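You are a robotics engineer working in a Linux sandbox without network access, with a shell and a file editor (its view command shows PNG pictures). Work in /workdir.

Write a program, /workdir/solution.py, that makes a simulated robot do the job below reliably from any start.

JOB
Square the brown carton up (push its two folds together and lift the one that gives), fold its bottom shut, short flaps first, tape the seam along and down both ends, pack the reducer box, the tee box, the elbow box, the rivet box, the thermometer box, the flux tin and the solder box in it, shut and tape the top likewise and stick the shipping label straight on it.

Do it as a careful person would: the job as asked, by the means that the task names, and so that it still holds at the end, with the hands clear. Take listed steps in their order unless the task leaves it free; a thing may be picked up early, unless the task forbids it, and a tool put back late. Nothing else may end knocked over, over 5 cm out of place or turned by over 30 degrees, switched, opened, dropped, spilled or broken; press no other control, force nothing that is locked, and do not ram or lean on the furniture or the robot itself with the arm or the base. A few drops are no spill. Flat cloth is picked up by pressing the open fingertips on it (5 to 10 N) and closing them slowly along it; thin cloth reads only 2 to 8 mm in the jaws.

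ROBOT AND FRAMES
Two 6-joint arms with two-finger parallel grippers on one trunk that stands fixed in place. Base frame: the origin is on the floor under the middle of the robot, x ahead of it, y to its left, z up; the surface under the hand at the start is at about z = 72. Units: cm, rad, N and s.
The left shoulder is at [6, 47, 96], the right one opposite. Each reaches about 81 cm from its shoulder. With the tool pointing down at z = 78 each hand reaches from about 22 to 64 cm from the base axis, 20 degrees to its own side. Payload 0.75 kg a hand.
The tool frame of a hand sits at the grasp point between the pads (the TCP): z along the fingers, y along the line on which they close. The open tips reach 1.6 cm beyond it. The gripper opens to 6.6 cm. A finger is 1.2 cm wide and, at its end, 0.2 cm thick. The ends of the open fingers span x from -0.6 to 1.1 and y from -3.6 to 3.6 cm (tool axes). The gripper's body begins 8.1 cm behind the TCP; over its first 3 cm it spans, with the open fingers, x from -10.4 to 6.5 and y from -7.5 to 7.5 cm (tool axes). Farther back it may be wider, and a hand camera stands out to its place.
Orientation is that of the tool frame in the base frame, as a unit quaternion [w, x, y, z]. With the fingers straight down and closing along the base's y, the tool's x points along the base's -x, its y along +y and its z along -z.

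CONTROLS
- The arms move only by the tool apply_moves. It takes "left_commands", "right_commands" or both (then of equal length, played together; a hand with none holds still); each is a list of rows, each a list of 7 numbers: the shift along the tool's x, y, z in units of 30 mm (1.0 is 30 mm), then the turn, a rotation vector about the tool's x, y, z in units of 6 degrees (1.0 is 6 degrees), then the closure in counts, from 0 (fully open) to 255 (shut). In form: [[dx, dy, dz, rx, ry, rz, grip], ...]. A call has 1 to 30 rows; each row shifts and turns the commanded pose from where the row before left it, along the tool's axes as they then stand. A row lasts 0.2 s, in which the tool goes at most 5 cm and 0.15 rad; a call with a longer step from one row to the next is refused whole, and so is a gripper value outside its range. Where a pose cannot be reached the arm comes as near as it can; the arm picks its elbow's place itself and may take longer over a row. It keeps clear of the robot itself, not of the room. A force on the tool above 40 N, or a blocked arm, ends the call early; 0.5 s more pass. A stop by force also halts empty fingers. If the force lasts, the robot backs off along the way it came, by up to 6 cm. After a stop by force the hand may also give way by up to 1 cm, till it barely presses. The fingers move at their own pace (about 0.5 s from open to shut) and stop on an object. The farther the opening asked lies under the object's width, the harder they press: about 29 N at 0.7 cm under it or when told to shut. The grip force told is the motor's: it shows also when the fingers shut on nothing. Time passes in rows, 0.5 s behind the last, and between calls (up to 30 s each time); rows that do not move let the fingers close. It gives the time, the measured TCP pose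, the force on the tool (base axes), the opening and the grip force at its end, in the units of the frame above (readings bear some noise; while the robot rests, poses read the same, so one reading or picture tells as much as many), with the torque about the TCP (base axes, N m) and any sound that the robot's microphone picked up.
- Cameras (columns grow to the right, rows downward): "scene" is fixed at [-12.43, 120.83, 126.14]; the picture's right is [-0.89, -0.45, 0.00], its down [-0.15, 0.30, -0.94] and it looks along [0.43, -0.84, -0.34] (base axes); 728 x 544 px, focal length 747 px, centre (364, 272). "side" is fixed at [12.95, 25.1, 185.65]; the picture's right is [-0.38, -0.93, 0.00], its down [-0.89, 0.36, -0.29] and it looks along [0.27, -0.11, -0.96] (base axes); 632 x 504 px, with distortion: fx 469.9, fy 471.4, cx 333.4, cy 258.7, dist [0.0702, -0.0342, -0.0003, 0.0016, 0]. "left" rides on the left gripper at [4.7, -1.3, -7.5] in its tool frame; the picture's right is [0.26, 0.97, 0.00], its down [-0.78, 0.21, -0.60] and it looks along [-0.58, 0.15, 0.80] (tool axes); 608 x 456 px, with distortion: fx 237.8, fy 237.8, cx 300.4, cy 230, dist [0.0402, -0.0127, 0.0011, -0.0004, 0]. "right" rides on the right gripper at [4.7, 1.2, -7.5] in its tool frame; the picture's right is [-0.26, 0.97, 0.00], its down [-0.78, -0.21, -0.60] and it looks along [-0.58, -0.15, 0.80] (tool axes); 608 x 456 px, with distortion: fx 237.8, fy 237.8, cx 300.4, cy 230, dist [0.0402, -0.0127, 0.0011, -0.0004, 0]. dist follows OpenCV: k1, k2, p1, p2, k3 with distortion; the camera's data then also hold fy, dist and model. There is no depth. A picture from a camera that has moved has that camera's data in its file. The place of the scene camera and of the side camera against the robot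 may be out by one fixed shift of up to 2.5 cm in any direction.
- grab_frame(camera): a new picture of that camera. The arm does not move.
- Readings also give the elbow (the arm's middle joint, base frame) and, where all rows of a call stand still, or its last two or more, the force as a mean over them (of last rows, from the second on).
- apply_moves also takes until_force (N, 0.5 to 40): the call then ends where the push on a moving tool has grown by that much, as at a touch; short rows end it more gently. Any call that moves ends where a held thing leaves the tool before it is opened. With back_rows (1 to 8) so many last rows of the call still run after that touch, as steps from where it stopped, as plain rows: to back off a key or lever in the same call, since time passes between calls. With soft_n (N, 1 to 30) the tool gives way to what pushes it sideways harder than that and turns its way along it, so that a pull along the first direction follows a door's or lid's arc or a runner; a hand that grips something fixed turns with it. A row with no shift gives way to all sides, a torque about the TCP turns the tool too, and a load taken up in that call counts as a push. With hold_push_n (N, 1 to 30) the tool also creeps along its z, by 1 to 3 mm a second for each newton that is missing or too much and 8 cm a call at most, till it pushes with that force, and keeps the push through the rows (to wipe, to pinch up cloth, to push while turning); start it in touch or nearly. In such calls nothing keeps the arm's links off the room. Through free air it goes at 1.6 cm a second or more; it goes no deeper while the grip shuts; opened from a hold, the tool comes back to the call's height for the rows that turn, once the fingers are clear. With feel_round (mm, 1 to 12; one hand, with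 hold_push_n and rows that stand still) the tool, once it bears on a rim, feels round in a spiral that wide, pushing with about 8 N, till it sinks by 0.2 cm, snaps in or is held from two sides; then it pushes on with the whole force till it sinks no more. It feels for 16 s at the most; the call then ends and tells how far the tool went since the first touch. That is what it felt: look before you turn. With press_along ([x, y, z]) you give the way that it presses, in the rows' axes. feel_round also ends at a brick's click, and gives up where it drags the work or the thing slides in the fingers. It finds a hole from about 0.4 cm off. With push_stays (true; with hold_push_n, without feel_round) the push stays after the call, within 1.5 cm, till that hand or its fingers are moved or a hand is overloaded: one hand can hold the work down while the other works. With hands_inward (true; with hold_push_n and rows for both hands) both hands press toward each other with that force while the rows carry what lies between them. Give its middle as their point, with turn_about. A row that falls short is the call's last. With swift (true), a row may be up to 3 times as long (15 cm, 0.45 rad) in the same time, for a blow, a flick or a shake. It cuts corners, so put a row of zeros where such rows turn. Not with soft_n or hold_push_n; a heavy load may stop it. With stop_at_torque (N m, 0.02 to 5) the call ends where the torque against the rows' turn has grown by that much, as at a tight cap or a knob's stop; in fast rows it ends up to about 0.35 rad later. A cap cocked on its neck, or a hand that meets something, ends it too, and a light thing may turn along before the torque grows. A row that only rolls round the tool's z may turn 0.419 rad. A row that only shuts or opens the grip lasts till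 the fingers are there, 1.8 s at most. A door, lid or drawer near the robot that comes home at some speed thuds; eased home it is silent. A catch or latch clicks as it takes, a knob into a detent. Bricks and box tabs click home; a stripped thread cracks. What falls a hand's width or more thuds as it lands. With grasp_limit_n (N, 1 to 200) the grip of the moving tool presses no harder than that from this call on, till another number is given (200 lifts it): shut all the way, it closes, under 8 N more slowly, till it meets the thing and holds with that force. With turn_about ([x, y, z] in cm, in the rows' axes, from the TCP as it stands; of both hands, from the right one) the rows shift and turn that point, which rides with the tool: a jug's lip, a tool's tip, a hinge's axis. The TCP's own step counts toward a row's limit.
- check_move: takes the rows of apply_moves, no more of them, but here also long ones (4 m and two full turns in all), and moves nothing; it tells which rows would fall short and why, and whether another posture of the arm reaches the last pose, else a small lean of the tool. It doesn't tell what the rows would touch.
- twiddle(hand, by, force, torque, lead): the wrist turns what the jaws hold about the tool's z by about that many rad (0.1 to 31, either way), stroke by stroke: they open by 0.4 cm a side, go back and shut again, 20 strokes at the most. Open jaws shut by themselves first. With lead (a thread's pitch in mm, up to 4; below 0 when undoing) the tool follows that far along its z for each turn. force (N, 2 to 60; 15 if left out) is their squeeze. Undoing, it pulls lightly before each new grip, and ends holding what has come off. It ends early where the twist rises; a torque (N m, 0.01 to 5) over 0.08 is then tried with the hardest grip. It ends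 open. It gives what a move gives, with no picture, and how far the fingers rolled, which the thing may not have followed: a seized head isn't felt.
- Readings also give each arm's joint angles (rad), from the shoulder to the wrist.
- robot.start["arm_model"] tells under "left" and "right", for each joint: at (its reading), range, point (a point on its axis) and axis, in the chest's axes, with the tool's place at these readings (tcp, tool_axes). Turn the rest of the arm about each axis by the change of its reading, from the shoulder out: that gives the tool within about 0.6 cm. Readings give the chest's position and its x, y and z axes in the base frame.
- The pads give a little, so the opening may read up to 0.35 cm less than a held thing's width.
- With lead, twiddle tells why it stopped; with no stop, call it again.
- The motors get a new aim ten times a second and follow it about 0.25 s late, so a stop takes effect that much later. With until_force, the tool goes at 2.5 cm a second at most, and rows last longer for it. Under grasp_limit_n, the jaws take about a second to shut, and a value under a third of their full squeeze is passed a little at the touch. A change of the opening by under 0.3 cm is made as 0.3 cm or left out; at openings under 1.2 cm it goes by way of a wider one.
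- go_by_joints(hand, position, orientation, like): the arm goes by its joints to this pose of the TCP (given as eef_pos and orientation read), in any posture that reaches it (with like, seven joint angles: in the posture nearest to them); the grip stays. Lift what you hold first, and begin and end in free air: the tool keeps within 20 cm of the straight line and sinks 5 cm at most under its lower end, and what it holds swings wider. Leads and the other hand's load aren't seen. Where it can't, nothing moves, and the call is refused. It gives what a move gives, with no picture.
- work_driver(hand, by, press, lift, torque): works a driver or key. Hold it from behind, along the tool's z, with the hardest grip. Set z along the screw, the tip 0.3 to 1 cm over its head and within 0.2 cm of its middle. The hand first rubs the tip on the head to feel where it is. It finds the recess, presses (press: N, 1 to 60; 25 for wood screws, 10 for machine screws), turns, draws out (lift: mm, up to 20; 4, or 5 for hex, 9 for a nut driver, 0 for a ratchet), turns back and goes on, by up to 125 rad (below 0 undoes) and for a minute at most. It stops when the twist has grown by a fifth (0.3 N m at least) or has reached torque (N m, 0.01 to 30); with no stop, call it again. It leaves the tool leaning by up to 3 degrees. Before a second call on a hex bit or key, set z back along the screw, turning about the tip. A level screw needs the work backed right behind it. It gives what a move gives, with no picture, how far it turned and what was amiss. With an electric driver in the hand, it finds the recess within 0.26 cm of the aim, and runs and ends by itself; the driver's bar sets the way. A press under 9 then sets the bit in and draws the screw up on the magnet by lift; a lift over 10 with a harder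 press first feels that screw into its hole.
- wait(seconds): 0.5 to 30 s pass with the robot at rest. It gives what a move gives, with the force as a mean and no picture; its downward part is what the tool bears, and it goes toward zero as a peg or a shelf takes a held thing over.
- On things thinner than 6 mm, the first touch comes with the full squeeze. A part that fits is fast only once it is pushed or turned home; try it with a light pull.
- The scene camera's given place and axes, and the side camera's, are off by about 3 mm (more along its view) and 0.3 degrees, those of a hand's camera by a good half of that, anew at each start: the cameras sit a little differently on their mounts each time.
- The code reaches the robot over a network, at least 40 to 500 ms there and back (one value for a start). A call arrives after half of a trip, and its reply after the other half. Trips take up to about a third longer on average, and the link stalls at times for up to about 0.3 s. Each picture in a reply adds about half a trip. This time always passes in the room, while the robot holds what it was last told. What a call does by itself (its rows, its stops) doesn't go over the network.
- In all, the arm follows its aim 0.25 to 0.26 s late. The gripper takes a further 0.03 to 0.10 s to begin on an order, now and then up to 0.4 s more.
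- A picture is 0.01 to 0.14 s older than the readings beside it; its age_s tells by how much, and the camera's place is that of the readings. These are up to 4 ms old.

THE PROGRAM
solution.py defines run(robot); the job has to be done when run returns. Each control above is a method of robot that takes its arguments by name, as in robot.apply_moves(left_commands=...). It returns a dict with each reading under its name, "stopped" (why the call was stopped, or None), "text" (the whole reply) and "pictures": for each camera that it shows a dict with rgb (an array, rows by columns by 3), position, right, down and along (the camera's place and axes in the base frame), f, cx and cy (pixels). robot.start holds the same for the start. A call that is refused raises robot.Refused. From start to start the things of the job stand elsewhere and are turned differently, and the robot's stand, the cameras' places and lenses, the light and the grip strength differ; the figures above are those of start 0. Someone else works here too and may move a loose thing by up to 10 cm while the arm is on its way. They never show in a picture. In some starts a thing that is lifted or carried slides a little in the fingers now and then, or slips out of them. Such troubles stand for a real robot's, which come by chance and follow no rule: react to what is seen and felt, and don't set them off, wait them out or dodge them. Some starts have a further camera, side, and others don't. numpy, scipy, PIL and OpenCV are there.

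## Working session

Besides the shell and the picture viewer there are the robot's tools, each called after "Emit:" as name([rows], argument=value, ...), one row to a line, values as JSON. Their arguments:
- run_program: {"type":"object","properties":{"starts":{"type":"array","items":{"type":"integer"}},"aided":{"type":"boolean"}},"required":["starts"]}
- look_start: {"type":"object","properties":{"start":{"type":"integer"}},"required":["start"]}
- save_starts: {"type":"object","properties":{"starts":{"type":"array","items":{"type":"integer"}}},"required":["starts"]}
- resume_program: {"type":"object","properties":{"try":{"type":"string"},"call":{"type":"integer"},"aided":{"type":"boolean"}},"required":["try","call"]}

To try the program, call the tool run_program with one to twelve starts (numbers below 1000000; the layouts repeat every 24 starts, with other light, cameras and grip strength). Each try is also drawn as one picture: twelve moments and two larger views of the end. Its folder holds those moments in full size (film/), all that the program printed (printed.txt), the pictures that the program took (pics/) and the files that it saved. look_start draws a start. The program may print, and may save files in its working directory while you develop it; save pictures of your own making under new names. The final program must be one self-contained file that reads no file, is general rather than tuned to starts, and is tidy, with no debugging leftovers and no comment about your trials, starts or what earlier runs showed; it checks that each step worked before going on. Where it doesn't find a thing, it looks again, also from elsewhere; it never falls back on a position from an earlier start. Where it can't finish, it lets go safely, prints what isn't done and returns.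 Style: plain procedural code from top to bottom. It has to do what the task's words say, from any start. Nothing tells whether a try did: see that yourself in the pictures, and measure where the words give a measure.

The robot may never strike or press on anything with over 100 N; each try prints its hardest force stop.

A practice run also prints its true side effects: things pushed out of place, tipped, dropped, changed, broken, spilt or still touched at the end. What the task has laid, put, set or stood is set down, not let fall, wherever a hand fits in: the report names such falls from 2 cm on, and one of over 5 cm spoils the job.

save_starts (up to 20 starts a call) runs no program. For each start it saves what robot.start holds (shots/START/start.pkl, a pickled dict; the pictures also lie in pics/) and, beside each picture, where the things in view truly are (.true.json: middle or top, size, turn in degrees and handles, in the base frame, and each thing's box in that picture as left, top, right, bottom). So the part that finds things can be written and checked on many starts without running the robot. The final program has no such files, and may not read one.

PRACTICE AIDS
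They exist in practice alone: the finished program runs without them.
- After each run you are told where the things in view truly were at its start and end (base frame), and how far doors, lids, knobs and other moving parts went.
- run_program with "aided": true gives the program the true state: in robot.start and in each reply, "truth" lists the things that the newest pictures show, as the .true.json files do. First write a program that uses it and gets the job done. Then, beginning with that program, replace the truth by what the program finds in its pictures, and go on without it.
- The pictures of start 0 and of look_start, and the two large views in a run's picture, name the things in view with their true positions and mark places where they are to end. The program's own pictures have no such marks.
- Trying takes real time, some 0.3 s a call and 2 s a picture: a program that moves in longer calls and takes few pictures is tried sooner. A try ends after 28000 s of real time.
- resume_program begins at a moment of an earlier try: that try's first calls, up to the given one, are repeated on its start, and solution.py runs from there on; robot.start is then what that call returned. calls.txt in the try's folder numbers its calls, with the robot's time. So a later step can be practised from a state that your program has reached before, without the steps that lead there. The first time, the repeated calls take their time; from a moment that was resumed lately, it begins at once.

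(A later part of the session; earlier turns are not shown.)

```bash
cd /workdir && cat dev/src/10_geometry.py dev/src/20_arm.py dev/src/30_motion.py
```

```text
"""Squares up a flat carton, tapes its bottom, packs it, tapes its top and labels it.

Lengths are in cm, forces in N, joint angles in rad and all other angles in degrees.
"""
import itertools
import re
from collections import namedtuple
from contextlib import suppress
from functools import partial
from types import SimpleNamespace

import cv2
import numpy as np
from scipy.optimize import minimize
from scipy.spatial.transform import Rotation


class Trouble(Exception):
    """A step has not done what it should."""


S = SimpleNamespace()  # the robot and all that is known about it and the table
HANDS = ("left", "right")
TABLE = 72.0
X, Y, Z = np.eye(3)
CORNERS = np.array(list(itertools.product((-1.0, 1.0), repeat=3)))


def check(condition, complaint):
    if not condition:
        raise Trouble(complaint)


# ---------------------------------------------------------------- geometry

def vec(*values):
    return np.array(values, float)


def norm(v):
    return float(np.linalg.norm(v))


def unit(v):
    return np.asarray(v, float) / norm(v)


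def cos(degrees):
    return np.cos(np.radians(degrees))


def sin(degrees):
    return np.sin(np.radians(degrees))


def wrap(degrees, period=360):
    return (degrees + period / 2) % period - period / 2


def heading(azimuth):
    return vec(cos(azimuth), sin(azimuth), 0)


def azimuth_of(v):
    return float(np.degrees(np.arctan2(v[1], v[0])))


def rotation(rotvec):
    return Rotation.from_rotvec(rotvec).as_matrix()


def rotvec_of(R):
    return Rotation.from_matrix(R).as_rotvec()


def turn(axis, degrees):
    return rotation(np.radians(degrees) * axis)


def frame(z, y):
    """Axes with the given z, and with y as near as can be to the given y."""
    z = unit(z)
    y = unit(y - z * (y @ z))
    return np.column_stack([np.cross(y, z), y, z])


def grid(*axes):
    return np.stack(np.meshgrid(*axes, indexing="ij"), -1).reshape(-1, len(axes))


def span(reach, step):
    """Evenly spaced values from -reach to reach, with 0 among them."""
    count = int(round(reach / step))
    return step * np.arange(-count, count + 1)


def placed(points, pose):
    """Points of a thing that stands at pose = (x, y, yaw)."""
    return np.asarray(points, float) @ turn(Z, pose[2]).T + vec(pose[0], pose[1], 0)


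def gap_to_block(points, low, high):
    """Distances of points from a block with these corners; negative inside it."""
    beyond = np.maximum(np.asarray(low) - points, points - np.asarray(high))
    return np.linalg.norm(np.maximum(beyond, 0), axis=-1) + np.minimum(beyond.max(-1), 0)


def least_squares(residuals, x, middle, sigma, scale, rounds=3):
    """Robust Gauss-Newton fit of x, which beforehand is known to be middle +- sigma."""
    for _ in range(rounds):
        r = residuals(x)
        J = np.column_stack([(residuals(x + step) - r) * 1e3 for step in np.diag(sigma) * 1e-3])
        weighted = J.T / (1 + (r / scale) ** 2) / 4
        x = x - sigma * np.linalg.solve(weighted @ J + np.eye(len(x)), weighted @ r + (x - middle) / sigma)
    return x


def climb(score, x, steps):
    """The x near the given one with the highest score."""
    for share in (1, -0.5):
        simplex = np.vstack([x, x + share * np.diag(steps)])
        x = minimize(lambda x: -score(x), x, method="Nelder-Mead", options=dict(initial_simplex=simplex, maxfev=150)).x
    return x

# ---------------------------------------------------------------- the arms

SHOULDER = {"left": vec(6, 47, 96), "right": vec(6, -47, 96)}
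MIRROR = {"left": -1, "right": 1}
UPPER_ARM, FOREARM, HAND_LENGTH = np.hypot(30, 5.955), 30.0, 19.97
ELBOW_BEND = np.arctan2(5.955, 30)
LOWEST = vec(-3.054, -1.815, 0.035, -3.054, -1.8326, -3.054)
HIGHEST = vec(3.054, 1.2217, 3.1067, 3.054, 2.199, 3.054)
GIVE = np.radians(vec(0.78, 0.2, 0.17, 2, 0.33, 2.5))  # how far the joints yield per N m
OPEN = 6.6


def about_z(angle):
    c, s = np.cos(angle), np.sin(angle)
    return np.array([[c, -s, 0], [s, c, 0], [0, 0, 1]])


def about_y(angle):
    c, s = np.cos(angle), np.sin(angle)
    return np.array([[c, 0, s], [0, 1, 0], [-s, 0, c]])


def joints_in(reply, hand):
    return np.delete(np.array(reply[hand + "_joint angles"], float), 2)


def elbow_of(hand, q):
    return SHOULDER[hand] + UPPER_ARM * (about_z(MIRROR[hand] * q[0]) @ about_y(q[1] + ELBOW_BEND))[:, 2]


def tool_pose(hand, q):
    m = MIRROR[hand]
    forearm = about_z(m * q[0]) @ about_y(q[1] + q[2])
    R = forearm @ about_z(m * q[3]) @ about_y(q[4]) @ about_z(m * q[5])
    return elbow_of(hand, q) + FOREARM * forearm[:, 2] + HAND_LENGTH * R[:, 2], R


def wrist_of(hand, p, R):
    """The middle of the wrist, from the shoulder."""
    return p - HAND_LENGTH * R[:, 2] - SHOULDER[hand]


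def postures(hand, p, R):
    """The two sets of joint angles that bring the tool to a pose, or as near to it as the arm reaches."""
    m = MIRROR[hand]
    wrist = wrist_of(hand, p, R)
    d = min(norm(wrist), UPPER_ARM + FOREARM - 0.01)
    waist = np.arctan2(wrist[1], wrist[0])
    lean = np.arctan2(np.hypot(wrist[0], wrist[1]), wrist[2])
    upper = lean - np.arccos((UPPER_ARM ** 2 + d ** 2 - FOREARM ** 2) / (2 * UPPER_ARM * d))
    fore = lean + np.arccos((FOREARM ** 2 + d ** 2 - UPPER_ARM ** 2) / (2 * FOREARM * d))
    M = (about_z(waist) @ about_y(fore)).T @ R
    return [vec(m * waist, upper - ELBOW_BEND, fore - upper + ELBOW_BEND,
                m * np.arctan2(s * M[1, 2], s * M[0, 2]), s * np.arccos(np.clip(M[2, 2], -1, 1)),
                m * np.arctan2(s * M[2, 1], -s * M[2, 0])) for s in (1, -1)]


def posture_near(hand, p, R, near):
    """The joint angles for a pose that follow on smoothly from those given."""
    choices = postures(hand, p, R)
    for q in choices:
        q[[3, 5]] += 2 * np.pi * np.round((near - q)[[3, 5]] / (2 * np.pi))
    return min(choices, key=lambda q: np.abs(q - near).sum())


def jacobian(hand, q):
    """Motion of the tool (m, rad) per rad of each joint."""
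    p, R = tool_pose(hand, q)
    moved = [tool_pose(hand, q + step) for step in 1e-5 * np.eye(6)]
    return np.column_stack([np.r_[(p2 - p) / 100, rotvec_of(R2 @ R.T)] for p2, R2 in moved]) / 1e-5


DOWNWARD = np.diag([-1.0, 1, -1])
TO_JOINTS = {hand: np.linalg.inv(jacobian(hand, postures(hand, SHOULDER[hand] + vec(32, 0, -16), DOWNWARD)[0]))
             for hand in HANDS}


def joint_offsets(hand, error):
    """How far the joints are off their readings, from the tool's shift and turn in a middling pose."""
    return TO_JOINTS[hand] @ error[6:]


# ---------------------------------------------------------------- poses to aim at

Aim = namedtuple("Aim", "p R opening push", defaults=(None, np.zeros(6)))  # push: force (N) and torque (N m)
NO_FORCE = np.zeros(3)


def leaning(azimuth, tilt, roll=0):
    """The tool leaning from straight down toward an azimuth; unrolled, its camera is on the trailing side."""
    return turn(Z, azimuth) @ turn(Y, -tilt) @ DOWNWARD @ turn(Z, roll)


def tips_at(point, R, opening=None, force=NO_FORCE):
    return Aim(point - 1.6 * R[:, 2], R, opening, np.r_[force, NO_FORCE])


def corner_at(point, R, opening=None, force=NO_FORCE):
    """Aims the fingertips' corners that lie away from the camera."""
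    return tips_at(point + 0.6 * R[:, 0], R, opening, force)


def shifted(aim, shift):
    return Aim(aim.p + shift, aim.R, aim.opening)


def backed(aim, distance):
    return shifted(aim, -distance * aim.R[:, 2])


def measured(hand):
    return Aim(*tool_pose(hand, true_joints(hand)))


def aimed(hand):
    arm = S.arm[hand]
    return Aim(*tool_pose(hand, arm.q), arm.opening, arm.push)


def true_joints(hand):
    return joints_in(S.reply, hand) + joint_offsets(hand, S.errors[hand])


def opening_of(hand):
    return S.reply[hand + "_opening"]


# ---------------------------------------------------------------- keeping clear

HAND_PARTS = {hand: [((-2.5, -7.5, -10.7), (2.5, 7.5, -8.1)), ((-2.8, -3, -22), (2.8, 3, -10.5)),
                     ((-10.8, -2.4, -13.8), (-2.5, 2.4, -10.2)),
                     ((4.2, 1.25 * m - 1.2, -9.4), (6.6, 1.25 * m + 1.2, -6.8))] for hand, m in MIRROR.items()}


def block_points(low, high):
    """Points along the edges of a block."""
    axes = [np.linspace(a, b, int((b - a) / 2) + 2) for a, b in zip(low, high)]
    points = grid(*axes)
    return points[((points == low) | (points == high)).sum(1) >= 2]


BODY_POINTS = {hand: np.vstack([block_points(*part) for part in parts]) for hand, parts in HAND_PARTS.items()}


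def finger_points(opening):
    a, b, outer, s = grid([-1, 1], [-1, 1], [0, 1], [0, 1, 2, 3, 4, 5, 6, 8]).T
    stout = np.minimum(s, 6)
    return np.column_stack([a * (0.6 + 0.36 * stout), b * (opening / 2 + outer * (0.2 + 0.4 * stout)), 1.6 - s])


def hand_points(hand, opening, load=None):
    """Points on a hand and on the blocks that it carries, in the tool's axes."""
    load = S.arm[hand].load if load is None else load
    return np.vstack([finger_points(opening), BODY_POINTS[hand]] + [block_points(*part) for part in load])


def hand_blocks(hand, aim):
    wide = S.arm[hand].opening / 2
    fingers = [((-1.4, -wide - 1, -1.5), (1.4, wide + 1, 1.6)), ((-2.6, -wide - 2.4, -8), (2.6, wide + 2.4, -1.5))]
    return [(aim.p, aim.R, low, high) for low, high in HAND_PARTS[hand] + fingers + S.arm[hand].load]


def gaps(points, blocks):
    """The distance of each point from the nearest block, given as origin, axes and two corners."""
    return np.min([gap_to_block((points - origin) @ R, low, high) for origin, R, low, high in blocks], 0)


def room(points, aims, blocks):
    """The least distance from the blocks of points that ride with the tool, at each of these poses."""
    return gaps(np.array([aim[0] + points @ aim[1].T for aim in aims]), blocks).min(1)


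# ---------------------------------------------------------------- moving

Row = namedtuple("Row", "q opening push")


def adopt(hand):
    """Takes the pose in which the arm stands as the commanded one, as the robot does after a stop."""
    arm = S.arm[hand]
    arm.q, arm.sent = true_joints(hand), tool_pose(hand, joints_in(S.reply, hand))
    arm.push, arm.way, arm.bias = np.zeros((3, 6))


def as_read(hand, q):
    return np.clip(q - joint_offsets(hand, S.errors[hand]) - S.arm[hand].bias, LOWEST + 0.004, HIGHEST - 0.004)


def command(hand, row):
    """The robot's row for these joint angles, led by what friction, weight and the push take away."""
    arm = S.arm[hand]
    arm.way = np.clip(arm.way + (row.q - arm.q) / 0.002, -1, 1)
    offsets = joint_offsets(hand, S.errors[hand])
    arm.q, arm.opening, arm.push = np.clip(row.q, LOWEST + offsets, HIGHEST + offsets), row.opening, row.push
    weight = norm(wrist_of(hand, *tool_pose(hand, row.q))[:2]) / 9.5
    lead = np.radians(vec(0.12, 0.15 + 0.09 * weight, 0.47, 0.2, 0.25, 0.12) * arm.way - vec(0, 0.1 * weight, 0, 0, 0, 0))
    if row.push.any():
        lead += GIVE * (jacobian(hand, row.q).T @ row.push)
    (p0, R0), (p, R) = arm.sent, tool_pose(hand, as_read(hand, row.q + lead))
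    shift, spin = (p - p0) @ R0, rotvec_of(R0.T @ R)
    shift *= 4.95 / max(norm(shift), 4.95)
    spin *= 0.149 / max(norm(spin), 0.149)
    arm.sent = p0 + R0 @ shift, R0 @ rotation(spin)
    return [*map(float, shift / 3), *map(float, np.degrees(spin) / 6), float(np.clip(255 * (1 - row.opening / OPEN), 0, 255))]


def play(rows, free=False):
    """Plays each hand's rows. Where they end in free air, the arm's error there is learnt."""
    count = max(map(len, rows.values()))
    audit(rows)  #D
    for first in range(0, count, 30):
        commands = {hand + "_commands": [command(hand, own[min(i, len(own) - 1)]) for i in range(first, min(first + 30, count))]
                    for hand, own in rows.items()}
        S.reply = S.robot.apply_moves(**commands)
        S.heard += re.findall(r"\w+", S.reply["text"].partition("heard:")[2].partition("\n")[0])
        report(rows)  #D
        for hand in HANDS:
            if S.reply["stopped"] or (hand in rows and hand + " hand out of reach" in S.reply["text"]):
                adopt(hand)
        check(not S.reply["stopped"], S.reply["stopped"])
    for hand in rows if free else ():
        S.arm[hand].bias += np.clip(true_joints(hand) - S.arm[hand].q, -0.03, 0.03) * vec(0.6, 0.6, 0.6, 0.2, 0.6, 0.2)


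def straight_rows(hand, q, start, aim, count):
    spin = rotvec_of(start.R.T @ aim.R)
    rows = []
    for share in np.arange(1, count + 1) / count:
        q = posture_near(hand, start.p + share * (aim.p - start.p), start.R @ rotation(share * spin), q)
        rows.append(Row(q, start.opening if aim.opening is None else aim.opening, start.push + share * (aim.push - start.push)))
    return rows


def rows_needed(start, aim, step, spin=0.125):
    steps = norm(aim.p - start.p) / step, norm(rotvec_of(start.R.T @ aim.R)) / spin, norm(aim.push - start.push) / 3
    return int(max(steps) + 0.999) or 1


def move(step=4.0, spin=0.125, rest=0, free=False, **ways):
    """Moves one hand or both, in step, along straight lines through their lists of aims."""
    ways = {hand: way if isinstance(way, list) else [way] for hand, way in ways.items()}
    rows = {hand: [Row(S.arm[hand].q, S.arm[hand].opening, S.arm[hand].push)] for hand in ways}
    for i in range(max(map(len, ways.values()))):
        legs = {hand: (Aim(*tool_pose(hand, rows[hand][-1].q), *rows[hand][-1][1:]), way[min(i, len(way) - 1)])
                for hand, way in ways.items()}
        count = max(rows_needed(*leg, step, spin) for leg in legs.values())
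        for hand, leg in legs.items():
            rows[hand] += straight_rows(hand, rows[hand][-1].q, *leg, count)
    play({hand: own[1:] + own[-1:] * rest for hand, own in rows.items()}, free)


def set_fingers(hand, opening):
    arm = S.arm[hand]
    play({hand: [Row(arm.q, opening, arm.push)] * 4})


def settle(*hands):
    """Brings hands in free air closer to their aims."""
    for _ in range(2):
        astray = [hand for hand in hands if norm(measured(hand).p - aimed(hand).p) > 0.2]
        for hand in astray:
            lag = S.arm[hand].q - true_joints(hand)
            S.arm[hand].way = np.where(np.abs(lag) > 0.002, np.sign(lag), S.arm[hand].way)
        if astray:
            play({hand: [Row(S.arm[hand].q, S.arm[hand].opening, S.arm[hand].push)] * 2 for hand in astray}, True)


def joint_paths(hand, aims):
    """For both postures of the wrist: the room (rad) to joint limits, stretched elbow and wrist, and the path."""
    paths = []
    for q in postures(hand, aims[0].p, aims[0].R):
        path = [q]
        for start, aim in zip(aims, aims[1:]):
            path += [row.q for row in straight_rows(hand, path[-1], start, aim, rows_needed(start, aim, 5, 0.25))]
        read = np.array(path) - joint_offsets(hand, S.errors[hand])
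        margins = read - LOWEST, HIGHEST - read, read[:, 2] - ELBOW_BEND, np.abs(read[:, 4])
        paths.append((min(margin.min() for margin in margins), np.array(path)))
    return paths


def effort(hand, q):
    """How much it takes to get to these joint angles."""
    return np.abs(q - S.arm[hand].q).sum() + 3 * (q[4] * S.arm[hand].q[4] < 0)


def posture_for(hand, aims):
    """Joint angles for the first of the aims from which the arm can follow the others."""
    margin, path = max(joint_paths(hand, aims), key=lambda choice: min(choice[0], 0.25) - 0.005 * effort(hand, choice[1][0]))
    if margin < 0.12: note("   MARGIN", hand, round(margin, 2), path[0], path.min(0), path.max(0))  #D
    return path[0]


def ease(hand, aims):
    """How much room (rad), up to what is ample, the joints have along these aims."""
    return min(0.4, max(margin for margin, _ in joint_paths(hand, aims)))


def joint_rows(hand, start, goal):
    poses = [Aim(*tool_pose(hand, q)) for q in np.linspace(start, goal, 11)]
    speed = max(max(norm(b.p - a.p) / 4.2, norm(rotvec_of(a.R.T @ b.R)) / 0.13) for a, b in zip(poses, poses[1:]))
    return list(np.linspace(start, goal, int(max(10 * speed, np.abs(goal - start).max() / 0.16)) + 2)[1:])


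def detour(hand, q, shift):
    """Joint angles along a straight line from q."""
    start = Aim(*tool_pose(hand, q))
    return [q] + [row.q for row in straight_rows(hand, q, start, shifted(start, shift), int(norm(shift) / 4) + 1)]


def clear_route(hand, goal, opening):
    """A way out, across and in to these joint angles that keeps the hand clear of everything."""
    other = HANDS[hand == "left"]
    blocks = obstacles() + hand_blocks(other, aimed(other))
    points = hand_points(hand, max(opening, S.arm[hand].opening))
    aside = -MIRROR[hand] * Y
    shifts = [0 * Z, 6 * Z, 12 * Z, 6 * Z + 10 * aside, 19 * Z, 14 * Z + 18 * aside]
    wanted = min(3.0, room(points, [tool_pose(hand, q) for q in (S.arm[hand].q, goal)], blocks).min() - 0.2)
    best = (-np.inf, [], [goal], [])
    for out, back in sorted(itertools.product(shifts, shifts), key=lambda pair: norm(pair[0]) + norm(pair[1])):
        leaving, coming = detour(hand, S.arm[hand].q, out), detour(hand, goal, back)[::-1]
        between = joint_rows(hand, leaving[-1], coming[0])
        read = np.array(leaving[1:] + coming[:-1]).reshape(-1, 6) - joint_offsets(hand, S.errors[hand])
        if (read < LOWEST - 0.1).any() or (read > HIGHEST + 0.1).any():
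            continue
        ends = room(points, [tool_pose(hand, q) for q in leaving + coming], blocks).min() - wanted
        middle = room(points, [tool_pose(hand, q) for q in between], blocks)
        share = np.linspace(0, 1, len(middle))
        score = min(ends, (middle - np.minimum(3.0, wanted + 1.0 * len(middle) * np.minimum(share, 1 - share))).min())
        if score > best[0]:
            best = (score, leaving[1:] if out.any() else [], between, coming[1:] if back.any() else [])
        if score >= 0:
            break
    if best[0] < 0: note("   ROUTE", hand, round(best[0], 1), round(wanted, 1))  #D
    check(best[0] > -3, f"the {hand} hand finds no clear way")
    return best[1:]


def flip_wrist(hand, q):
    """Goes by joints to the wrist's other posture, which rows cannot reach."""
    arm = S.arm[hand]
    read = as_read(hand, q)
    p, R = tool_pose(hand, read)
    S.reply = S.robot.go_by_joints(hand=hand, position=p.tolist(), like=np.insert(read, 2, 0).tolist(),
                                   orientation=np.roll(Rotation.from_matrix(R).as_quat(), 1).tolist())
    arm.q, arm.sent = q, (p, R)
    report([hand])  #D
    if S.reply["stopped"]:
        adopt(hand)
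    check(not S.reply["stopped"], S.reply["stopped"])


def travel(hand, *aims, goal=None):
    """Takes a hand through free air to the first aim, in a posture that also suits the later ones."""
    goal = posture_for(hand, aims) if goal is None else goal
    opening = S.arm[hand].opening if aims[0].opening is None else aims[0].opening
    leaving, between, coming = clear_route(hand, goal, opening)
    rows = [Row(q, S.arm[hand].opening, aims[0].push) for q in leaving]
    if goal[4] * S.arm[hand].q[4] < 0:
        if rows:
            play({hand: rows})
        flip_wrist(hand, between[-1])
        rows, between = [], between[-1:]
    play({hand: rows + [Row(q, opening, aims[0].push) for q in between + coming]}, True)
```

```bash
cd /workdir && cat dev/src/60_table.py dev/src/95_run.py
```

```text
# ---------------------------------------------------------------- what stands where

DISC = ((5.35, 2.2), (4.2, 4.2), (2.2, 5.35))
GUN_PARTS = [(ROLL - vec(a, b, 2.9), ROLL + vec(a, b, 2.7)) for a, b in DISC] + [
    (HANDLE - vec(6.15, 1.1, 1.7), HANDLE + vec(6.15, 1.1, 1.7)), (vec(10, -6.3, -2.9), vec(15.4, -2.5, 2.7))]
LOOKOUTS = [((38, -14, 106), (42, -14), 0), ((28, -32, 102), (44, -18), 20), ((48, -22, 99), (43, -8), 60),
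            ((33, -16, 97), (45, -30), -55), ((50, -38, 104), (43, -20), -90), ((42, -44, 100), (46, -40), 10)]


def parts_of(name):
    """The blocks, in its own axes, that stand for a thing on the table."""
    if name == "tape gun":
        return [(low + GUN_LIES * Z, high + GUN_LIES * Z) for low, high in GUN_PARTS]
    if name == "label feeder":
        return [((-1.8, -6, TABLE), (8.6, 6, LABEL_LIES)), ((-5.7, -3.8, LABEL_LIES - 0.2), (0, 3.8, LABEL_LIES))]
    length, width, height = S.sizes[name]
    return [((-length / 2, -width / 2, TABLE), (length / 2, width / 2, BOARD + height))]


def blocks_of(names):
    return [(vec(*S.things[name][:2], 0), turn(Z, S.things[name][2]), low, high)
            for name in names if name in S.things for low, high in parts_of(name)]


def level_at(place):
    """The height of the board or table at a place."""
    return BOARD if gaps(vec(*place[:2], TABLE + 0.5), blocks_of(["order board", "tape board"])) < 0 else TABLE


def carton_blocks(pose, flaps):
    blocks = []
    for o, u, v in carton_faces(S.stance, flaps):
        axes = turn(Z, pose[2]) @ np.column_stack([unit(u), unit(v), unit(np.cross(u, v))])
        blocks.append((placed(o, pose), axes, (0, 0, -0.2), (norm(u), norm(v), 0.2)))
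    return blocks


def surroundings(without=()):
    """Blocks for the table, the robot, what stands at the back of the table, and the loose things."""
    fixed = [((0, -90, 0), (99, 90, TABLE)), ((-40, -65, 0), (17, 65, 83)), ((S.back, -25, 0), (99, 10, 77)),
             ((S.back + 4, -8, 0), (99, 75, 85)), ((S.back + 9, -8, 0), (99, 75, 98))]
    return [(0 * Z, np.eye(3), *block) for block in fixed] + blocks_of(set(S.things) - set(without))


def obstacles():
    return surroundings() + (carton_blocks(S.carton, S.flaps) if S.stance else [])


def lookout(hand, place, target, swing):
    """A pose from which a hand's camera sees a place on the table; all three are given for the right hand."""
    mirror = vec(1, MIRROR[hand], 1)
    p = mirror * place
    return Aim(p, frame(mirror * vec(*target, TABLE) - p - 7.5 * Z, heading(90 + swing * MIRROR[hand])) @ turn(Y, 12))


def park(hand):
    """Takes a hand up and aside, out of the way and out of the overview."""
    travel(hand, Aim(vec(30, -42 * MIRROR[hand], 103), leaning(20 * MIRROR[hand], 10)))


def overview():
    return [look(S.overview)]


def survey():
    """Looks at the table from several places, which calibrates arms and cameras, and finds the things."""
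    hand_views, views = [], []
    for place, target, swing in LOOKOUTS:
        goals = {hand: postures(hand, *lookout(hand, place, target, swing)[:2])[0] for hand in HANDS}
        play({hand: [Row(q, OPEN, np.zeros(6)) for q in joint_rows(hand, S.arm[hand].q, goals[hand])] for hand in HANDS})
        hand_views += [look(hand) for hand in HANDS]
        views = views or overview()
    views += overview()
    S.things = calibrate(views[1:], hand_views)
    views[0].R, views[0].t = views[1].R, views[1].t
    for hand in HANDS:
        S.arm[hand].q = true_joints(hand)
    board = S.things["tape board"]
    gun = find_gun(views, board, 22)
    label = find_label(views, vec(*board[:2], board[2] + 90), 20, LABEL_LIES)
    check(gun is not None and label is not None, "the tape gun or the label is not to be seen")
    S.things.update({"tape gun": gun, "label feeder": label})
    for name in ITEMS:
        pose, certainty = find_item(name, S.sizes[name], views + hand_views[-4::2], S.things["order board"], 19)
        if certainty > 0.62:
            S.things[name], S.back = pose, max(S.back, pose[0] + 5)
    compare_things()  #D


def see_flat_things():
    """Finds the flat carton and the boards anew."""
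    views = overview()
    things = np.array(list(find_flat_things(views).values()))
    for window in (8, 5, 4):
        misfit = match_outlines(views[0], things, window)
        things = least_squares(lambda x: misfit(None, x.reshape(3, 3)), things.ravel(), things.ravel(),
                               np.tile([3, 3, 5], 3), window / 4).reshape(3, 3)
    S.things["carton"] = things[0]
    compare_things()  #D


def see_tube():
    """Finds the lying carton however far it has sprung back, and tells whether it stands square."""
    flat = S.things.pop("carton", None)
    pose = S.carton if flat is None else vec(*placed((-5, 0, 0), flat)[:2], flat[2] + 180)
    views = overview()
    fits = {fold: fit_carton(views, LYING._replace(fold=fold), pose, [55 * (fold > 80), 0, 0, 0], 15 if S.failures else 9)
            for fold in (2, 18, 32, 88)}
    fold = max(fits, key=lambda fold: fits[fold][2])
    note("   TUBE", fold, fits[fold][0], [round(fit[2], 2) for fit in fits.values()], true_carton(), truth_line())  #D
    S.carton, S.flaps, _ = fits[fold]
    S.stance = LYING if fold > 80 else None
    if not S.stance:
        S.things["carton"] = vec(*placed((-8.5, 0, 0), S.carton)[:2], S.carton[2] - 180)
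        S.sizes["carton"] = *FLAT_THINGS["carton"], 17 * sin(fold - 2)
    return fold > 80


def see_carton(*flaps):
    """Finds the carton anew; each flap is given by its angle or by the range in which it may be."""
    flaps = flaps or S.flaps
    S.view = look(S.overview)
    pose, angles, share = fit_carton([S.view], S.stance, S.carton, flaps)
    if share < 0.45 or norm(pose[:2] - S.carton[:2]) > 2.8:
        pose, angles, share = max((pose, angles, share), fit_carton([S.view], S.stance, S.carton, flaps, 11), key=lambda fit: fit[2])
    compare_carton(pose, angles, share)  #D
    check(share > 0.25, "the carton is not where it should be")
    S.carton, S.flaps = pose, angles


def confirm_carton():
    """Looks whether the carton still stands where the hands are about to take it."""
    before = S.carton
    see_carton()
    check(norm((S.carton - before) * vec(1, 1, 0.2)) < 3, "the carton has moved")


def footprint_gap(pose, length, width):
    """The distance from the boards of a rectangle on the table."""
    outline = block_points((-length / 2, -width / 2, TABLE + 0.5), (length / 2, width / 2, TABLE + 0.6))
    return gaps(placed(outline, pose), blocks_of(["order board", "tape board"])).min()


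def free_spot(x, y, azimuth):
    """The place nearest to x, y at which the carton stands well clear of the boards."""
    def cost(pose):
        return norm((pose - (x, y, azimuth)) * vec(1.5, 1, 0)) + 4 * max(0, 2.5 - footprint_gap(pose, 25, 18))
    return min(grid(x + span(2, 1), y + span(10, 0.5), [azimuth]), key=cost)

# ---------------------------------------------------------------- the job

TRIES = 4


def closing(end):
    return [(f"fold the short {end} flaps and the far one", fold_first_flaps), (f"fold the near {end} flap", fold_near_flap),
            (f"tape the {end} seam", tape_seam)]


STEPS = [("look over the table", survey), ("square the carton up", square_and_lock), ("stand it on its top", stand_up),
         *closing("bottom"), ("tip the carton onto its side", tip_onto_side), ("stand it on its bottom", tip_upright),
         ("spread the top flaps", spread_long_flaps), *[(f"pack the {name}", partial(pack, name)) for name in ITEMS],
         *closing("top"), ("stick the label on", stick_label)]


def begin(robot):
    S.robot, S.reply, S.heard = robot, robot.start, []
    S.overview = "side" if "side" in robot.start["pictures"] else "scene"
    S.errors = {"left": np.zeros(12), "right": np.zeros(12), S.overview: np.zeros(6)}
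    S.wood, S.board, S.things, S.stance, S.back = {}, {}, {}, None, 59.0
    S.sizes = {name: item[1:] for name, item in ITEMS.items()} | {name: (*size, 0) for name, size in FLAT_THINGS.items()}
    S.arm = {hand: SimpleNamespace(opening=OPEN, load=[], put_back=None) for hand in HANDS}
    for hand in HANDS:
        adopt(hand)


def stand_back(hand):
    """Puts back what a hand still holds, lets go and takes the hand out of the way."""
    arm = S.arm[hand]
    for _ in range(3):
        with suppress(Trouble, S.robot.Refused):
            if arm.put_back:
                move(rest=3, **{hand: shifted(aimed(hand), 0 * Z)})
                if opening_of(hand) > 1:
                    arm.put_back()
                arm.load, arm.put_back = [], None
            loose = Aim(*aimed(hand)[:2], max(arm.opening, 2.5))
            move(rest=2, **{hand: loose})
            if loose.p[2] < 100:
                move(step=2, **{hand: shifted(backed(loose, 7), 3 * Z)})
            park(hand)
            return


def carry_out(words, step):
    """Tries a step a few times, each time from what is then seen. Tells whether it was done."""
    for S.failures in range(TRIES):
        try:
            step()
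            return True
        except (Trouble, S.robot.Refused) as trouble:
            print(f"Trying to {words}: {trouble}")
            note("TROUBLE", words, trouble, S.reply["text"][:300] if S.reply["stopped"] else ""); peek("side", "scene")  #D
        for hand in HANDS:
            stand_back(hand)
        if any(arm.put_back for arm in S.arm.values()):
            break
    return False


def run(robot):
    robot = Spy(robot)  #D
    begin(robot)
    for number, (words, step) in enumerate(STEPS):
        if not checkpoint(number, words): continue  #D
        if not carry_out(words, step):
            print("Not done:", "; ".join(words for words, _ in STEPS[number:]))
            return
    checkpoint(len(STEPS), "end")  #D
    print("The carton is packed, taped and labelled.")
```

```bash
cd /workdir && cat dev/src/70_carton.py
```

```text
# ---------------------------------------------------------------- squaring the carton up

FLAT_HEIGHT, LANDING = 1.3, -0.6


def at_left_fold(pose, line, inward, height, tilt=23, force=NO_FORCE):
    """The left hand's aim at the flat carton's left fold, on a line along it; the force is in the carton's axes."""
    return corner_at(placed((inward - 20.5, line, TABLE + height), pose), leaning(pose[2], tilt), 0, turn(Z, pose[2]) @ force)


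def at_right_fold(pose, line, inward, height, force=NO_FORCE):
    """The open right hand with one fingertip hooked over the right fold, and the other at a height over the carton."""
    R = turn(X, 14) @ turn(Z, -35) @ leaning(180, 0, 90)
    hook = vec(21.05 - inward, line + 0.3, TABLE + height - 0.8)
    return tips_at(placed(hook + OPEN / 2 * R[:, 1], pose), turn(Z, pose[2]) @ R, OPEN, turn(Z, pose[2]) @ force)


def waist_lever(poses, line):
    """The longer of the levers with which a push between the folds works on the arms' first joints."""
    across = np.column_stack([-sin(poses[:, 2]), cos(poses[:, 2])])
    return np.max([((poses[:, :2] - shoulder[:2]) * across).sum(1) + line for shoulder in SHOULDER.values()], 0)


def squaring_costs(poses, line):
    """How badly the flat carton lies at each pose for the hands to come down beside its folds."""
    blocks = blocks_of(set(S.things) - {"carton"})
    frames = [(vec(x, y, 0), turn(Z, yaw)) for x, y, yaw in poses]
    outline = block_points((-20.5, -13.6, TABLE + 0.5), (20.5, 13.6, TABLE + 0.6))[::2]
    costs = 3 * np.maximum(0.8 - room(outline, frames, blocks), 0) ** 2
    for hand, aim in zip(HANDS, (at_left_fold(0 * Z, line, LANDING, 0.45), at_right_fold(0 * Z, line, LANDING, FLAT_HEIGHT))):
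        points = aim.p + hand_points(hand, aim.opening) @ aim.R.T
        free = room(points[points[:, 2] < TABLE + 9], frames, blocks)
        costs += 0.6 * np.maximum(1.4 - free, 0) ** 2 + 4 * np.maximum(0.4 - free, 0) ** 2
    x, y, yaw = poses.T
    cramped = np.maximum(39 + 0.2 * (yaw + 90) - x, 0) + 0.5 * np.maximum(y - 8, 0)
    return costs + 0.6 * cramped + 0.3 * np.maximum(waist_lever(poses, line) - 33, 0) + 0.02 * np.abs(x - 41)


def plan_squaring():
    """The best pose for the flat carton, whether it has to be moved there, and the line to push along."""
    pose = S.things["carton"]
    poses = np.vstack([pose, grid(np.arange(39, 48), pose[1] + span(8, 0.5), -90 + span(8, 4))])
    lines = (-4.0, -3.0, -1.5)
    costs = np.array([squaring_costs(poses, line) + 0.02 * line for line in lines])
    best = poses[costs.min(0).argmin()]
    note("   squaring", pose, costs[:, 0], "best", best, costs.min().round(2))  #D
    return best, costs[:, 0].min() > costs.min() + 0.6, lines[costs[:, 0].argmin()]


def drag_flat_carton(goal):
    """Slides the flat carton to a pose under the fingertips of both hands."""
    start = S.things["carton"]

    def press(hand, share, height, force=0):
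        points = [placed((15 * MIRROR[hand], 0, TABLE + 1 + 0.3 * MIRROR[hand] + height), start + s * (goal - start))
                  for s in (share, 0, 1)]
        way = (points[2] - points[1]) / (norm(points[2] - points[1]) + 1) * (0 < share)
        return tips_at(points[0], leaning(40 * MIRROR[hand], 10), 0, force * (0.4 * way - Z))

    sprung = S.sizes["carton"][2]
    for hand in HANDS:
        travel(hand, press(hand, 0, 8 + sprung), press(hand, 0, 0), press(hand, 1, 0))
    move(free=True, **{hand: press(hand, 0, 2.5 + sprung) for hand in HANDS})
    move(step=1, **{hand: [press(hand, 0, 0)] + [press(hand, share, 0, 6) for share in (0, 0.02, 0.5, 1)]
                    + [press(hand, 1, 0.5), press(hand, 1, 6 + sprung)] for hand in HANDS})


def place_flat_carton():
    """Brings the flat carton to where there is room, and the hands over its folds. Returns the line to push along."""
    goal, must_move, line = plan_squaring()
    drift = np.zeros(3)
    for drags in range(4):
        if must_move:
            drag_flat_carton(goal - drift)
        pose = goal if must_move else S.things["carton"]
        travel("left", at_left_fold(pose, line, LANDING, 8), at_left_fold(pose, line, 7, 1.5, 44))
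        travel("right", at_right_fold(pose, line, LANDING, 10 + S.sizes["carton"][2]), at_right_fold(pose, line, 10, 17))
        if S.sizes["carton"][2]:
            check(not see_tube(), "the carton does not lie as it did")
        else:
            see_flat_things()
        drift += np.clip(0.5 * (S.things["carton"] - pose), -0.8, 0.8) * must_move
        goal, must_move, line = plan_squaring()
        if not must_move:
            break
    return line


def square_up():
    """Pushes the two folds together and lifts the right one, till the carton lies as a square tube."""
    line = place_flat_carton()
    pose = S.things["carton"]
    squeeze = min(28, 880 / waist_lever(pose[None], line)[0])

    def lower(height, inward=0, force=0):
        return dict(left=at_left_fold(pose, line, LANDING, 0.47 + height, force=-force * Z),
                    right=at_right_fold(pose, line, LANDING + inward, FLAT_HEIGHT + height, -force * Z))

    def lift(*stages):
        """Each stage is the angle of the short walls, the squeeze and the right hand's downward push."""
        ways = {"left": [], "right": []}
        for angle, force, down in stages:
            slide, up = np.interp(angle, (35, 70), (LANDING, 7)), np.interp(angle, (22, 35, 80), (0, 0.4, 1.1))
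            ways["left"].append(at_left_fold(pose, line, slide + up * cos(angle), 0.47 + up + high["left"],
                                             np.interp(angle, (50, 80), (23, 44)), force * X - Z * (angle < 30)))
            ways["right"].append(at_right_fold(pose, line, 17 * (1 - cos(angle)) - slide, 0.7 + 17 * sin(angle) + high["right"],
                                               -force * X - down * Z))
        move(step=0.8, **ways)
        overshoot = (measured("left").p - aimed("left").p - measured("right").p + aimed("right").p) @ heading(pose[2])
        note("   overshoot", stages[-1], round(overshoot, 1))  #D
        if overshoot < -1.3 and stages[-1][0] > 2:
            lift((2, 10, 0), (2, 0, 0))
        check(overshoot < 2.5, "a finger has slipped off the carton's fold")
        check(overshoot > -1.3, "the carton does not give")

    sprung = S.sizes["carton"][2]
    move(free=True, **lower(5 + sprung))
    move(free=True, **lower(2 + sprung))
    settle(*HANDS)
    move(step=0.6, **lower(0, force=2))
    move(step=0.3, **lower(0, 1.5, 2))
    high = {hand: np.clip(measured(hand).p[2] - aimed(hand).p[2], -0.4, 0.3) for hand in HANDS}
    note("   felt", high)  #D
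    lift((2, 6, 1), (2, 12, 0))
    lift((4, 14, -1), (4, squeeze, -1), (4, squeeze, -1), (7, squeeze, -1), (7, squeeze, -1), (12, squeeze, 0), (22, 18, 3))
    lift((35, 10, 4), (50, 7, 4))
    lift((65, 5, 5), (80, 4, 7), (90, 3, 12))
    S.stance, S.flaps, S.carton = LYING, [0, 0, 0, 0], vec(*placed((-1.6, 0, 0), pose)[:2], pose[2] + 180)
    del S.things["carton"]
    move(step=1.5, left=[shifted(aimed("left"), out * heading(S.carton[2]) + up * Z) for out, up in ((0.5, 1.5), (2, 10))])
    see_carton()


def on_carton(aim, pose=None):
    """An aim, given in the axes of the carton from the middle of its upper face, in the base frame."""
    pose = S.carton if pose is None else pose
    top = S.stance.height + (HALF_WIDTH + CARD if S.stance.tilt else HALF_HEIGHT)
    axes = turn(Z, pose[2])
    return Aim(placed(aim.p + top * Z, pose), axes @ aim.R, aim.opening, (aim.push.reshape(2, 3) @ axes.T).ravel())


def crease_force(angle, radius, torque, rest=0):
    """The force that holds a flap at an angle, at a radius from its crease."""
    yielding = (rest + 4.9) / 0.573
    return torque / radius * np.clip((angle - rest) / (yielding - rest), 0, 1) * np.interp(angle, (90, 120), (1, 0.6))


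def in_carton(point):
    """A point of the base frame in the axes of the carton."""
    return (point - on_carton(Aim(0 * Z, np.eye(3))).p) @ turn(Z, S.carton[2])


def tips_of(hand):
    """Where a hand's fingertips are, in the axes of the carton."""
    return in_carton(backed(measured(hand), -1.6).p)


def pinning(hand, height, force=0):
    """Fingertips on the upper wall of the lying tube, which they keep from springing flat."""
    point, R, opening = (7 * X, leaning(180, 45), 4) if hand == "left" else (1.5 * Y, leaning(-30, 40), 6)
    return on_carton(tips_at(point + (height + 0.4) * Z, R, opening, force * (0.5 * X - Z)))


def pin(hand):
    travel(hand, pinning(hand, 4), pinning(hand, 0))
    move(step=1, **{hand: [pinning(hand, 0.3), pinning(hand, 0, 16 if hand == "left" else 22)]})
    check(abs(tips_of(hand)[2]) < 1.5, "the carton does not stand square")


def unpin(hand):
    aim = aimed(hand)
    move(step=1.5, **{hand: [shifted(aim, 0 * Z), shifted(aim, 6 * Z - 2 * MIRROR[hand] * heading(S.carton[2]))]})


def lock_square():
    """Folds one short flap into the tube, which keeps it from springing flat again."""
    hinge = vec(HALF_LENGTH + CARD, HALF_HEIGHT - CARD, -7.7)

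    def fold(angle, away=0):
        inward = -X * cos(angle) - Y * sin(angle)
        point = hinge + 6 * (Y * cos(angle) - X * sin(angle)) - away * inward
        return on_carton(tips_at(point, leaning(-180 + 0.38 * angle, 75), 0, inward * crease_force(angle, 6, 27) * (away == 0)))

    for hand, other in (HANDS, HANDS[::-1]):
        pin(hand)
        unpin(other)
    travel("left", fold(-10, 2), fold(0), fold(110))
    see_carton()
    angle = -10
    for _ in range(3):
        move(step=1, left=[fold(a) for a in np.linspace(angle, 110, 9)])
        see_carton(100, 0, 0, 0)
        angle = azimuth_of(tips_of("left") - hinge) % 360 - 90
        note("   lock angle", round(angle))  #D
        if angle > 100:
            break
    check(90 < angle < 140, "the short flap does not fold in")
    move(step=1.5, left=[fold(a, 0.3) for a in (85, 65, 45, 25)] + [fold(0, 1), fold(-10, 4)])
    unpin("right")


def square_and_lock():
    if not (S.failures and see_tube()):
        square_up()
        lock_square()
        check(see_tube(), "the carton has sprung back")


# ---------------------------------------------------------------- turning the carton

def carry_round(stance, goal, grips):
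    """Squeezes the end walls at these points and turns the carton a quarter turn away from the robot."""
    corners = np.array([o + a * u + b * v for o, u, v in carton_faces(S.stance, S.flaps) for a in (0, 1) for b in (0, 1)])
    corners -= S.stance.height * Z
    slants = {}

    def hold(hand, middle, axes, out=0, force=0, slant=None):
        to_wall, forward = slant or slants[hand]
        inward, pointing = MIRROR[hand] * X, -Y * sin(forward) - Z * cos(forward)
        R = frame(sin(to_wall) * inward + cos(to_wall) * pointing, np.cross(inward, pointing))
        point = vec(0, *grips[hand]) - (HALF_LENGTH + CARD + out) * inward
        return corner_at(middle + axes @ point, axes @ R, 3.8, force * axes @ inward)

    def standing(up=0):
        return vec(*S.carton[:2], S.stance.height + up), turn(Z, S.carton[2])

    def path():
        half = (S.carton + goal) / 2
        steps = [standing(1.5)]
        for angle in range(0, 91, 15):
            height = TABLE + 2 - (corners @ turn(X, angle).T)[:, 2].min()
            steps.append((vec(*(half + (goal - half) * angle / 90)[:2], height), turn(Z, goal[2]) @ turn(X, angle)))
        return steps + [(vec(*goal[:2], stance.height - 0.1), steps[-1][1])]

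    def whole_way(hand, slant=None):
        return [hold(hand, *standing(7), 3.5, slant=slant)] + [hold(hand, *step, slant=slant) for step in path()]

    def merit(hand, slant):
        aims = whole_way(hand, slant)
        free = room(hand_points(hand, 3.8), aims + [shifted(aims[0], -7 * Z)], surroundings()).min()
        return min(ease(hand, aims), 0.3) + 0.1 * min(free, 1.5) - 0.003 * norm(vec(*slant) - (53, 45))

    for hand in HANDS:
        slants[hand] = max(itertools.product((50, 54, 60), (45, 35, 55, 25)), key=partial(merit, hand))
        note("   slant", hand, slants[hand], round(merit(hand, slants[hand]), 2))  #D
        travel(hand, *whole_way(hand))
    confirm_carton()
    move(free=True, **{hand: hold(hand, *standing(), 2) for hand in HANDS})
    move(step=0.7, **{hand: [hold(hand, *standing(), 0.5), hold(hand, *standing(), 0, 12)] for hand in HANDS})
    move(step=1.7, spin=0.1, **{hand: [hold(hand, *step, 0, 12) for step in path()] for hand in HANDS})
    middle, axes = path()[-1]
    move(step=1, **{hand: hold(hand, middle, axes, 2.5) for hand in HANDS})
    move(**{hand: hold(hand, middle + 9 * Z, axes, 5) for hand in HANDS})


def tip_over(stance, flaps, goal, grips):
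    """Tips the carton into the next stance, in which its upper flaps are as given."""
    def has_tipped(place, reach):
        views = overview()
        fits = [(state, *fit_carton(views, state, place, angles, reach)) for state, angles in ((S.stance, S.flaps), (stance, flaps))]
        note("   tipped?", [round(fit[3], 2) for fit in fits])  #D
        S.stance, S.carton, S.flaps, share = max(fits, key=lambda fit: fit[3] - 0.2 * bool(fit[0].tilt))
        compare_carton(S.carton, S.flaps, share)  #D
        return S.stance == stance

    if not (S.failures and has_tipped(S.carton, 11)):
        carry_round(stance, goal, grips)
        check(has_tipped(goal, 5), "the carton does not tip over")


def stand_up():
    tip_over(BOTTOM_UP, ((40, 68), 0, 0, 0), free_spot(39, -1, 90), {"left": (2, -1), "right": (2, 1)})


# ---------------------------------------------------------------- folding the flaps

FOR_TAPING = 39, 2, 150  # the carton's pose in which the gun reaches both ends of the seam


def on_flap(out, angle, radius, away):
    """A point off the outer face of the flap on the side `out`, and that face's normal."""
    normal = out * cos(angle) + Z * sin(angle)
    hinge = out * vec(HALF_LENGTH, HALF_WIDTH, 0)
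    return hinge + radius * (Z * cos(angle) - out * sin(angle)) + (CARD + away) * normal, normal


def at_short_flap(hand, angle, away=0, rest=0):
    """Shut fingertips on the short flap at that hand's end."""
    radius = np.interp(angle, (-10, 0, 40, 60, 120), (7, 6.5, 7, 6.6, 5.2))
    point, normal = on_flap(-MIRROR[hand] * X, angle, radius, away + 0.15)
    tilt = np.interp(angle, (0, 60, 130), (32, 22, 10))
    R = leaning(180, tilt, -90) if hand == "left" else leaning(0, tilt)
    return on_carton(tips_at(point - CARD * Z, R, 0, -normal * crease_force(angle, radius, 27, rest) * (away == 0)))


def astride_edge(point, outward, height, away=0, force=0):
    """The open left hand with one fingertip outside a wall, and the other on the flap that folds from it."""
    R = leaning(azimuth_of(outward) + 180, 15, -90)
    middle = point + (away - OPEN / 2 * cos(15)) * outward + (height - OPEN / 2 * sin(15)) * Z
    return on_carton(tips_at(middle, R, OPEN, -force * Z))


def astride_left_end(height, away=0, force=0):
    return astride_edge(vec(HALF_LENGTH + CARD, 1.5, 0), X, height, away, force)


def astride_far_side(height, away=0, force=0):
    return astride_edge(vec(1, -HALF_WIDTH - CARD, 0), -Y, height, away, force)


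def pinching_far_flap(angle, radius, opening, inward=0, force=0, x=-7):
    """The right hand's fingers on both faces of the far flap."""
    fold = turn(-X, angle)
    R = fold @ leaning(0, np.interp(radius, (4.5, 10), (15, 30)))
    return on_carton(tips_at(vec(x, -HALF_WIDTH, 0) + fold @ vec(0, inward - CARD / 2, radius), R, opening, -force * Z))


def over_far_flap(angle, up=0, force=6):
    """The left fingers' flank on the far flap's edge, which it pushes straight down, so that the carton does not slide."""
    edge, face = on_flap(-Y, angle, FLAP, 0)[0], on_flap(-Y, angle, FLAP - 2.2, 0)[0]
    R = leaning(200, 58)
    tip = vec(7.5, edge[1] - 2.2, max(edge[2] - 0.5, face[2]) + up)
    return on_carton(tips_at(tip - 0.6 * R[:, 0], R, 0, -force * Z * (up == 0)))


def pinching_near_flap(height, opening, outward=0, force=0, pose=None):
    return on_carton(tips_at(vec(-7, HALF_WIDTH + CARD / 2 + outward, height), leaning(0, 20), opening, -force * Z), pose)


def pressing_near_flap(angle, away=0, force=0):
    point, normal = on_flap(Y, angle, 6.7, away)
    R = leaning(-90, np.interp(angle, (0, 90), (35, 25)))
    return on_carton(corner_at(point, R, 0, -normal * (force + crease_force(angle, 6.7, 38)) * (away == 0)))


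def leeway():
    """How far outside a wall a fingertip comes down to hold it."""
    return 1.3 + 0.4 * S.failures


def fold_short_flaps():
    """Folds both short flaps; the left hand stays on its flap and holds the carton."""
    fresh = S.flaps[0] < 30
    travel("right", backed(at_short_flap("right", -10, 1), 4), at_short_flap("right", 112),
           pinching_far_flap(0, 10, 4), pinching_far_flap(50, 0, 4))
    later = astride_left_end(8, leeway()), astride_left_end(0), over_far_flap(48, 3), over_far_flap(90)
    if fresh:
        travel("left", backed(at_short_flap("left", -10, 1), 4), at_short_flap("left", 112), *later)
    else:
        travel("left", *later)
    confirm_carton()
    angles = [0, 20, 40, 60, 80] + ([100, 118] if S.flaps[2] < 10 else [92])
    move(step=2, free=True, right=at_short_flap("right", -10, 1),
         left=at_short_flap("left", -10, 1) if fresh else astride_left_end(5, leeway()))
    if fresh:
        move(step=1, left=[at_short_flap("left", a) for a in angles], right=[at_short_flap("right", a) for a in angles[:4]])
        move(step=2, left=[at_short_flap("left", 85, rest=62), at_short_flap("left", 58, 0.5), at_short_flap("left", 58, 3),
                           astride_left_end(8, leeway()), astride_left_end(5, leeway())])
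    move(step=1, left=[astride_left_end(2, leeway(), 2), astride_left_end(-0.3, leeway(), 5), astride_left_end(-0.3, 0, 5)])
    check(tips_of("left")[2] < -0.2, "the left short flap does not go down")
    move(step=1, right=[at_short_flap("right", min(a, 108)) for a in angles[4 * fresh:]])
    S.flaps[:2] = 90, 90
    move(step=2.5, right=[at_short_flap("right", 85, rest=57), at_short_flap("right", 54, 0.5), at_short_flap("right", 54, 4),
                          on_carton(tips_at(vec(-7, -3, 10.5), leaning(0, 30), 5)), pinching_far_flap(0, 10.5, 5)])
    see_carton(90, (10, 90), *S.flaps[2:])
    check(S.flaps[1] > 35, "the right short flap does not stay in")


def hold_near_flap():
    """Pinches the near long flap with the right hand, which then holds the carton."""
    splay = -8 * sin(S.flaps[3])
    travel("right", pinching_near_flap(11, 5, 0.7 * splay), pinching_near_flap(3, 5), pinching_near_flap(3, 5, pose=free_spot(*FOR_TAPING)))
    confirm_carton()
    move(free=True, right=[pinching_near_flap(10, 5, 0.7 * splay), pinching_near_flap(3, 5, 0.5 * splay)])
    move(rest=3, right=pinching_near_flap(3, 0))
    check(0.1 < opening_of("right") < 0.9, "the fingers have missed the near flap")


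def fold_far_flap():
    """Pinches the far long flap at its crease and starts it over the short ones; the left hand presses it home."""
    splay = 0.4 + 5.6 * sin(S.flaps[2])
    move(step=2.5, free=True, right=[pinching_far_flap(0, 10.5, 5, splay), pinching_far_flap(0, 7, 5, splay),
                                     pinching_far_flap(0, 4, 4, 0.4)])
    settle("right")
    move(step=1, right=pinching_far_flap(0, -0.2, 2.6, 0.4, 4))
    move(rest=3, right=pinching_far_flap(0, -0.2, 0, force=4))
    check(0.1 < opening_of("right") < 0.6 and tips_of("right")[2] < 0.9, "the fingers have missed the far flap")
    move(step=0.5, spin=0.08, right=[pinching_far_flap(angle, -0.2, 0, force=3) for angle in (20, 40, 51)])
    check(opening_of("right") < 1.2, "the far flap jams on the short ones")
    S.flaps[:3] = 90, 90, 48
    move(step=2.5, left=[astride_left_end(2, 0.8), astride_left_end(11, 0.8)])
    move(free=True, left=over_far_flap(50, 4))
    move(step=0.7, left=[over_far_flap(50, 0.5), over_far_flap(54)])
    move(rest=2, right=pinching_far_flap(50, 0.3, 1.4))
    out = [pinching_far_flap(51, radius, opening, x=x)
           for radius, opening, x in ((1.7, 1.6, -7.4), (3, 2.6, -7.8), (4.8, 4, -8.3), (5, 4, -17))]
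    move(step=1.5, right=out + [shifted(out[-1], 8 * Z - 2 * heading(S.carton[2]))])
    S.flaps[2] = 54
    hold_near_flap()
    move(step=0.8, left=[over_far_flap(65), over_far_flap(78, force=8), over_far_flap(92, force=13)])
    check(tips_of("left")[2] < 2, "the far flap does not go down")
    move(step=1.5, left=[over_far_flap(70, 0.3), over_far_flap(48, 0.5), over_far_flap(48, 4)])
    move(left=shifted(aimed("left"), vec(0, 8, 4)))


def fold_first_flaps():
    """Folds the short flaps and, over them, the far long flap."""
    if S.failures:
        see_carton((0, 88), (0, 88), (-12, 60), S.flaps[3])
    if S.flaps[2] < 35:
        fold_short_flaps()
        fold_far_flap()
        see_carton(85, 85, (2, 62), S.flaps[3])
        check(S.flaps[2] > 35, "the far flap does not stay over the short ones")


def turn_for_taping():
    """Takes the carton by its near flap and turns it so that the tape gun can run along the seam."""
    goal = free_spot(*FOR_TAPING)
    if opening_of("right") > 0.9:
        hold_near_flap()
    move(step=1.5, spin=0.09, right=[pinching_near_flap(3.2, 0, pose=pose) for pose in np.linspace(S.carton, goal, 6)[1:]]
         + [pinching_near_flap(3, 0, force=3, pose=goal)])
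    S.carton = goal


def fold_near_flap():
    """Folds the near long flap while the left hand holds the far one and the carton."""
    if S.failures:
        see_carton(85, 85, (30, 62), (-12, 60))
    rest = S.flaps[3]
    if rest > 35:
        return
    turn_for_taping()
    travel("left", astride_far_side(9, leeway()), astride_far_side(0))
    see_carton(85, 85, (30, 62), rest / 2)
    move(step=1.2, left=[astride_far_side(8, leeway()), astride_far_side(5, leeway(), 2),
                         astride_far_side(0.2, leeway(), 9), astride_far_side(0.1, 0, 8)])
    check(tips_of("left")[2] < 0.6, "the far flap does not go down")
    S.flaps[2] = 88
    move(rest=2, right=Aim(*aimed("right")[:2], 4))
    move(right=backed(aimed("right"), 8))
    travel("right", backed(pressing_near_flap(rest - 8, 1), 4), pressing_near_flap(90))
    move(free=True, right=pressing_near_flap(rest - 8, 1))
    move(step=1, right=[pressing_near_flap(angle) for angle in np.linspace(rest + 2, 75, 5)] + [pressing_near_flap(92, force=3)])
    move(step=2, right=[pressing_near_flap(60, 0.3), pressing_near_flap(40, 2), backed(pressing_near_flap(30, 4), 12)],
         left=[astride_far_side(3, 0.8), astride_far_side(8, 0.8), shifted(astride_far_side(8, 0.8), vec(-5, 12, 3))])
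    see_carton(85, 85, (30, 62), (2, 62))
    check(S.flaps[3] > 35, "the near flap does not stay in")
```

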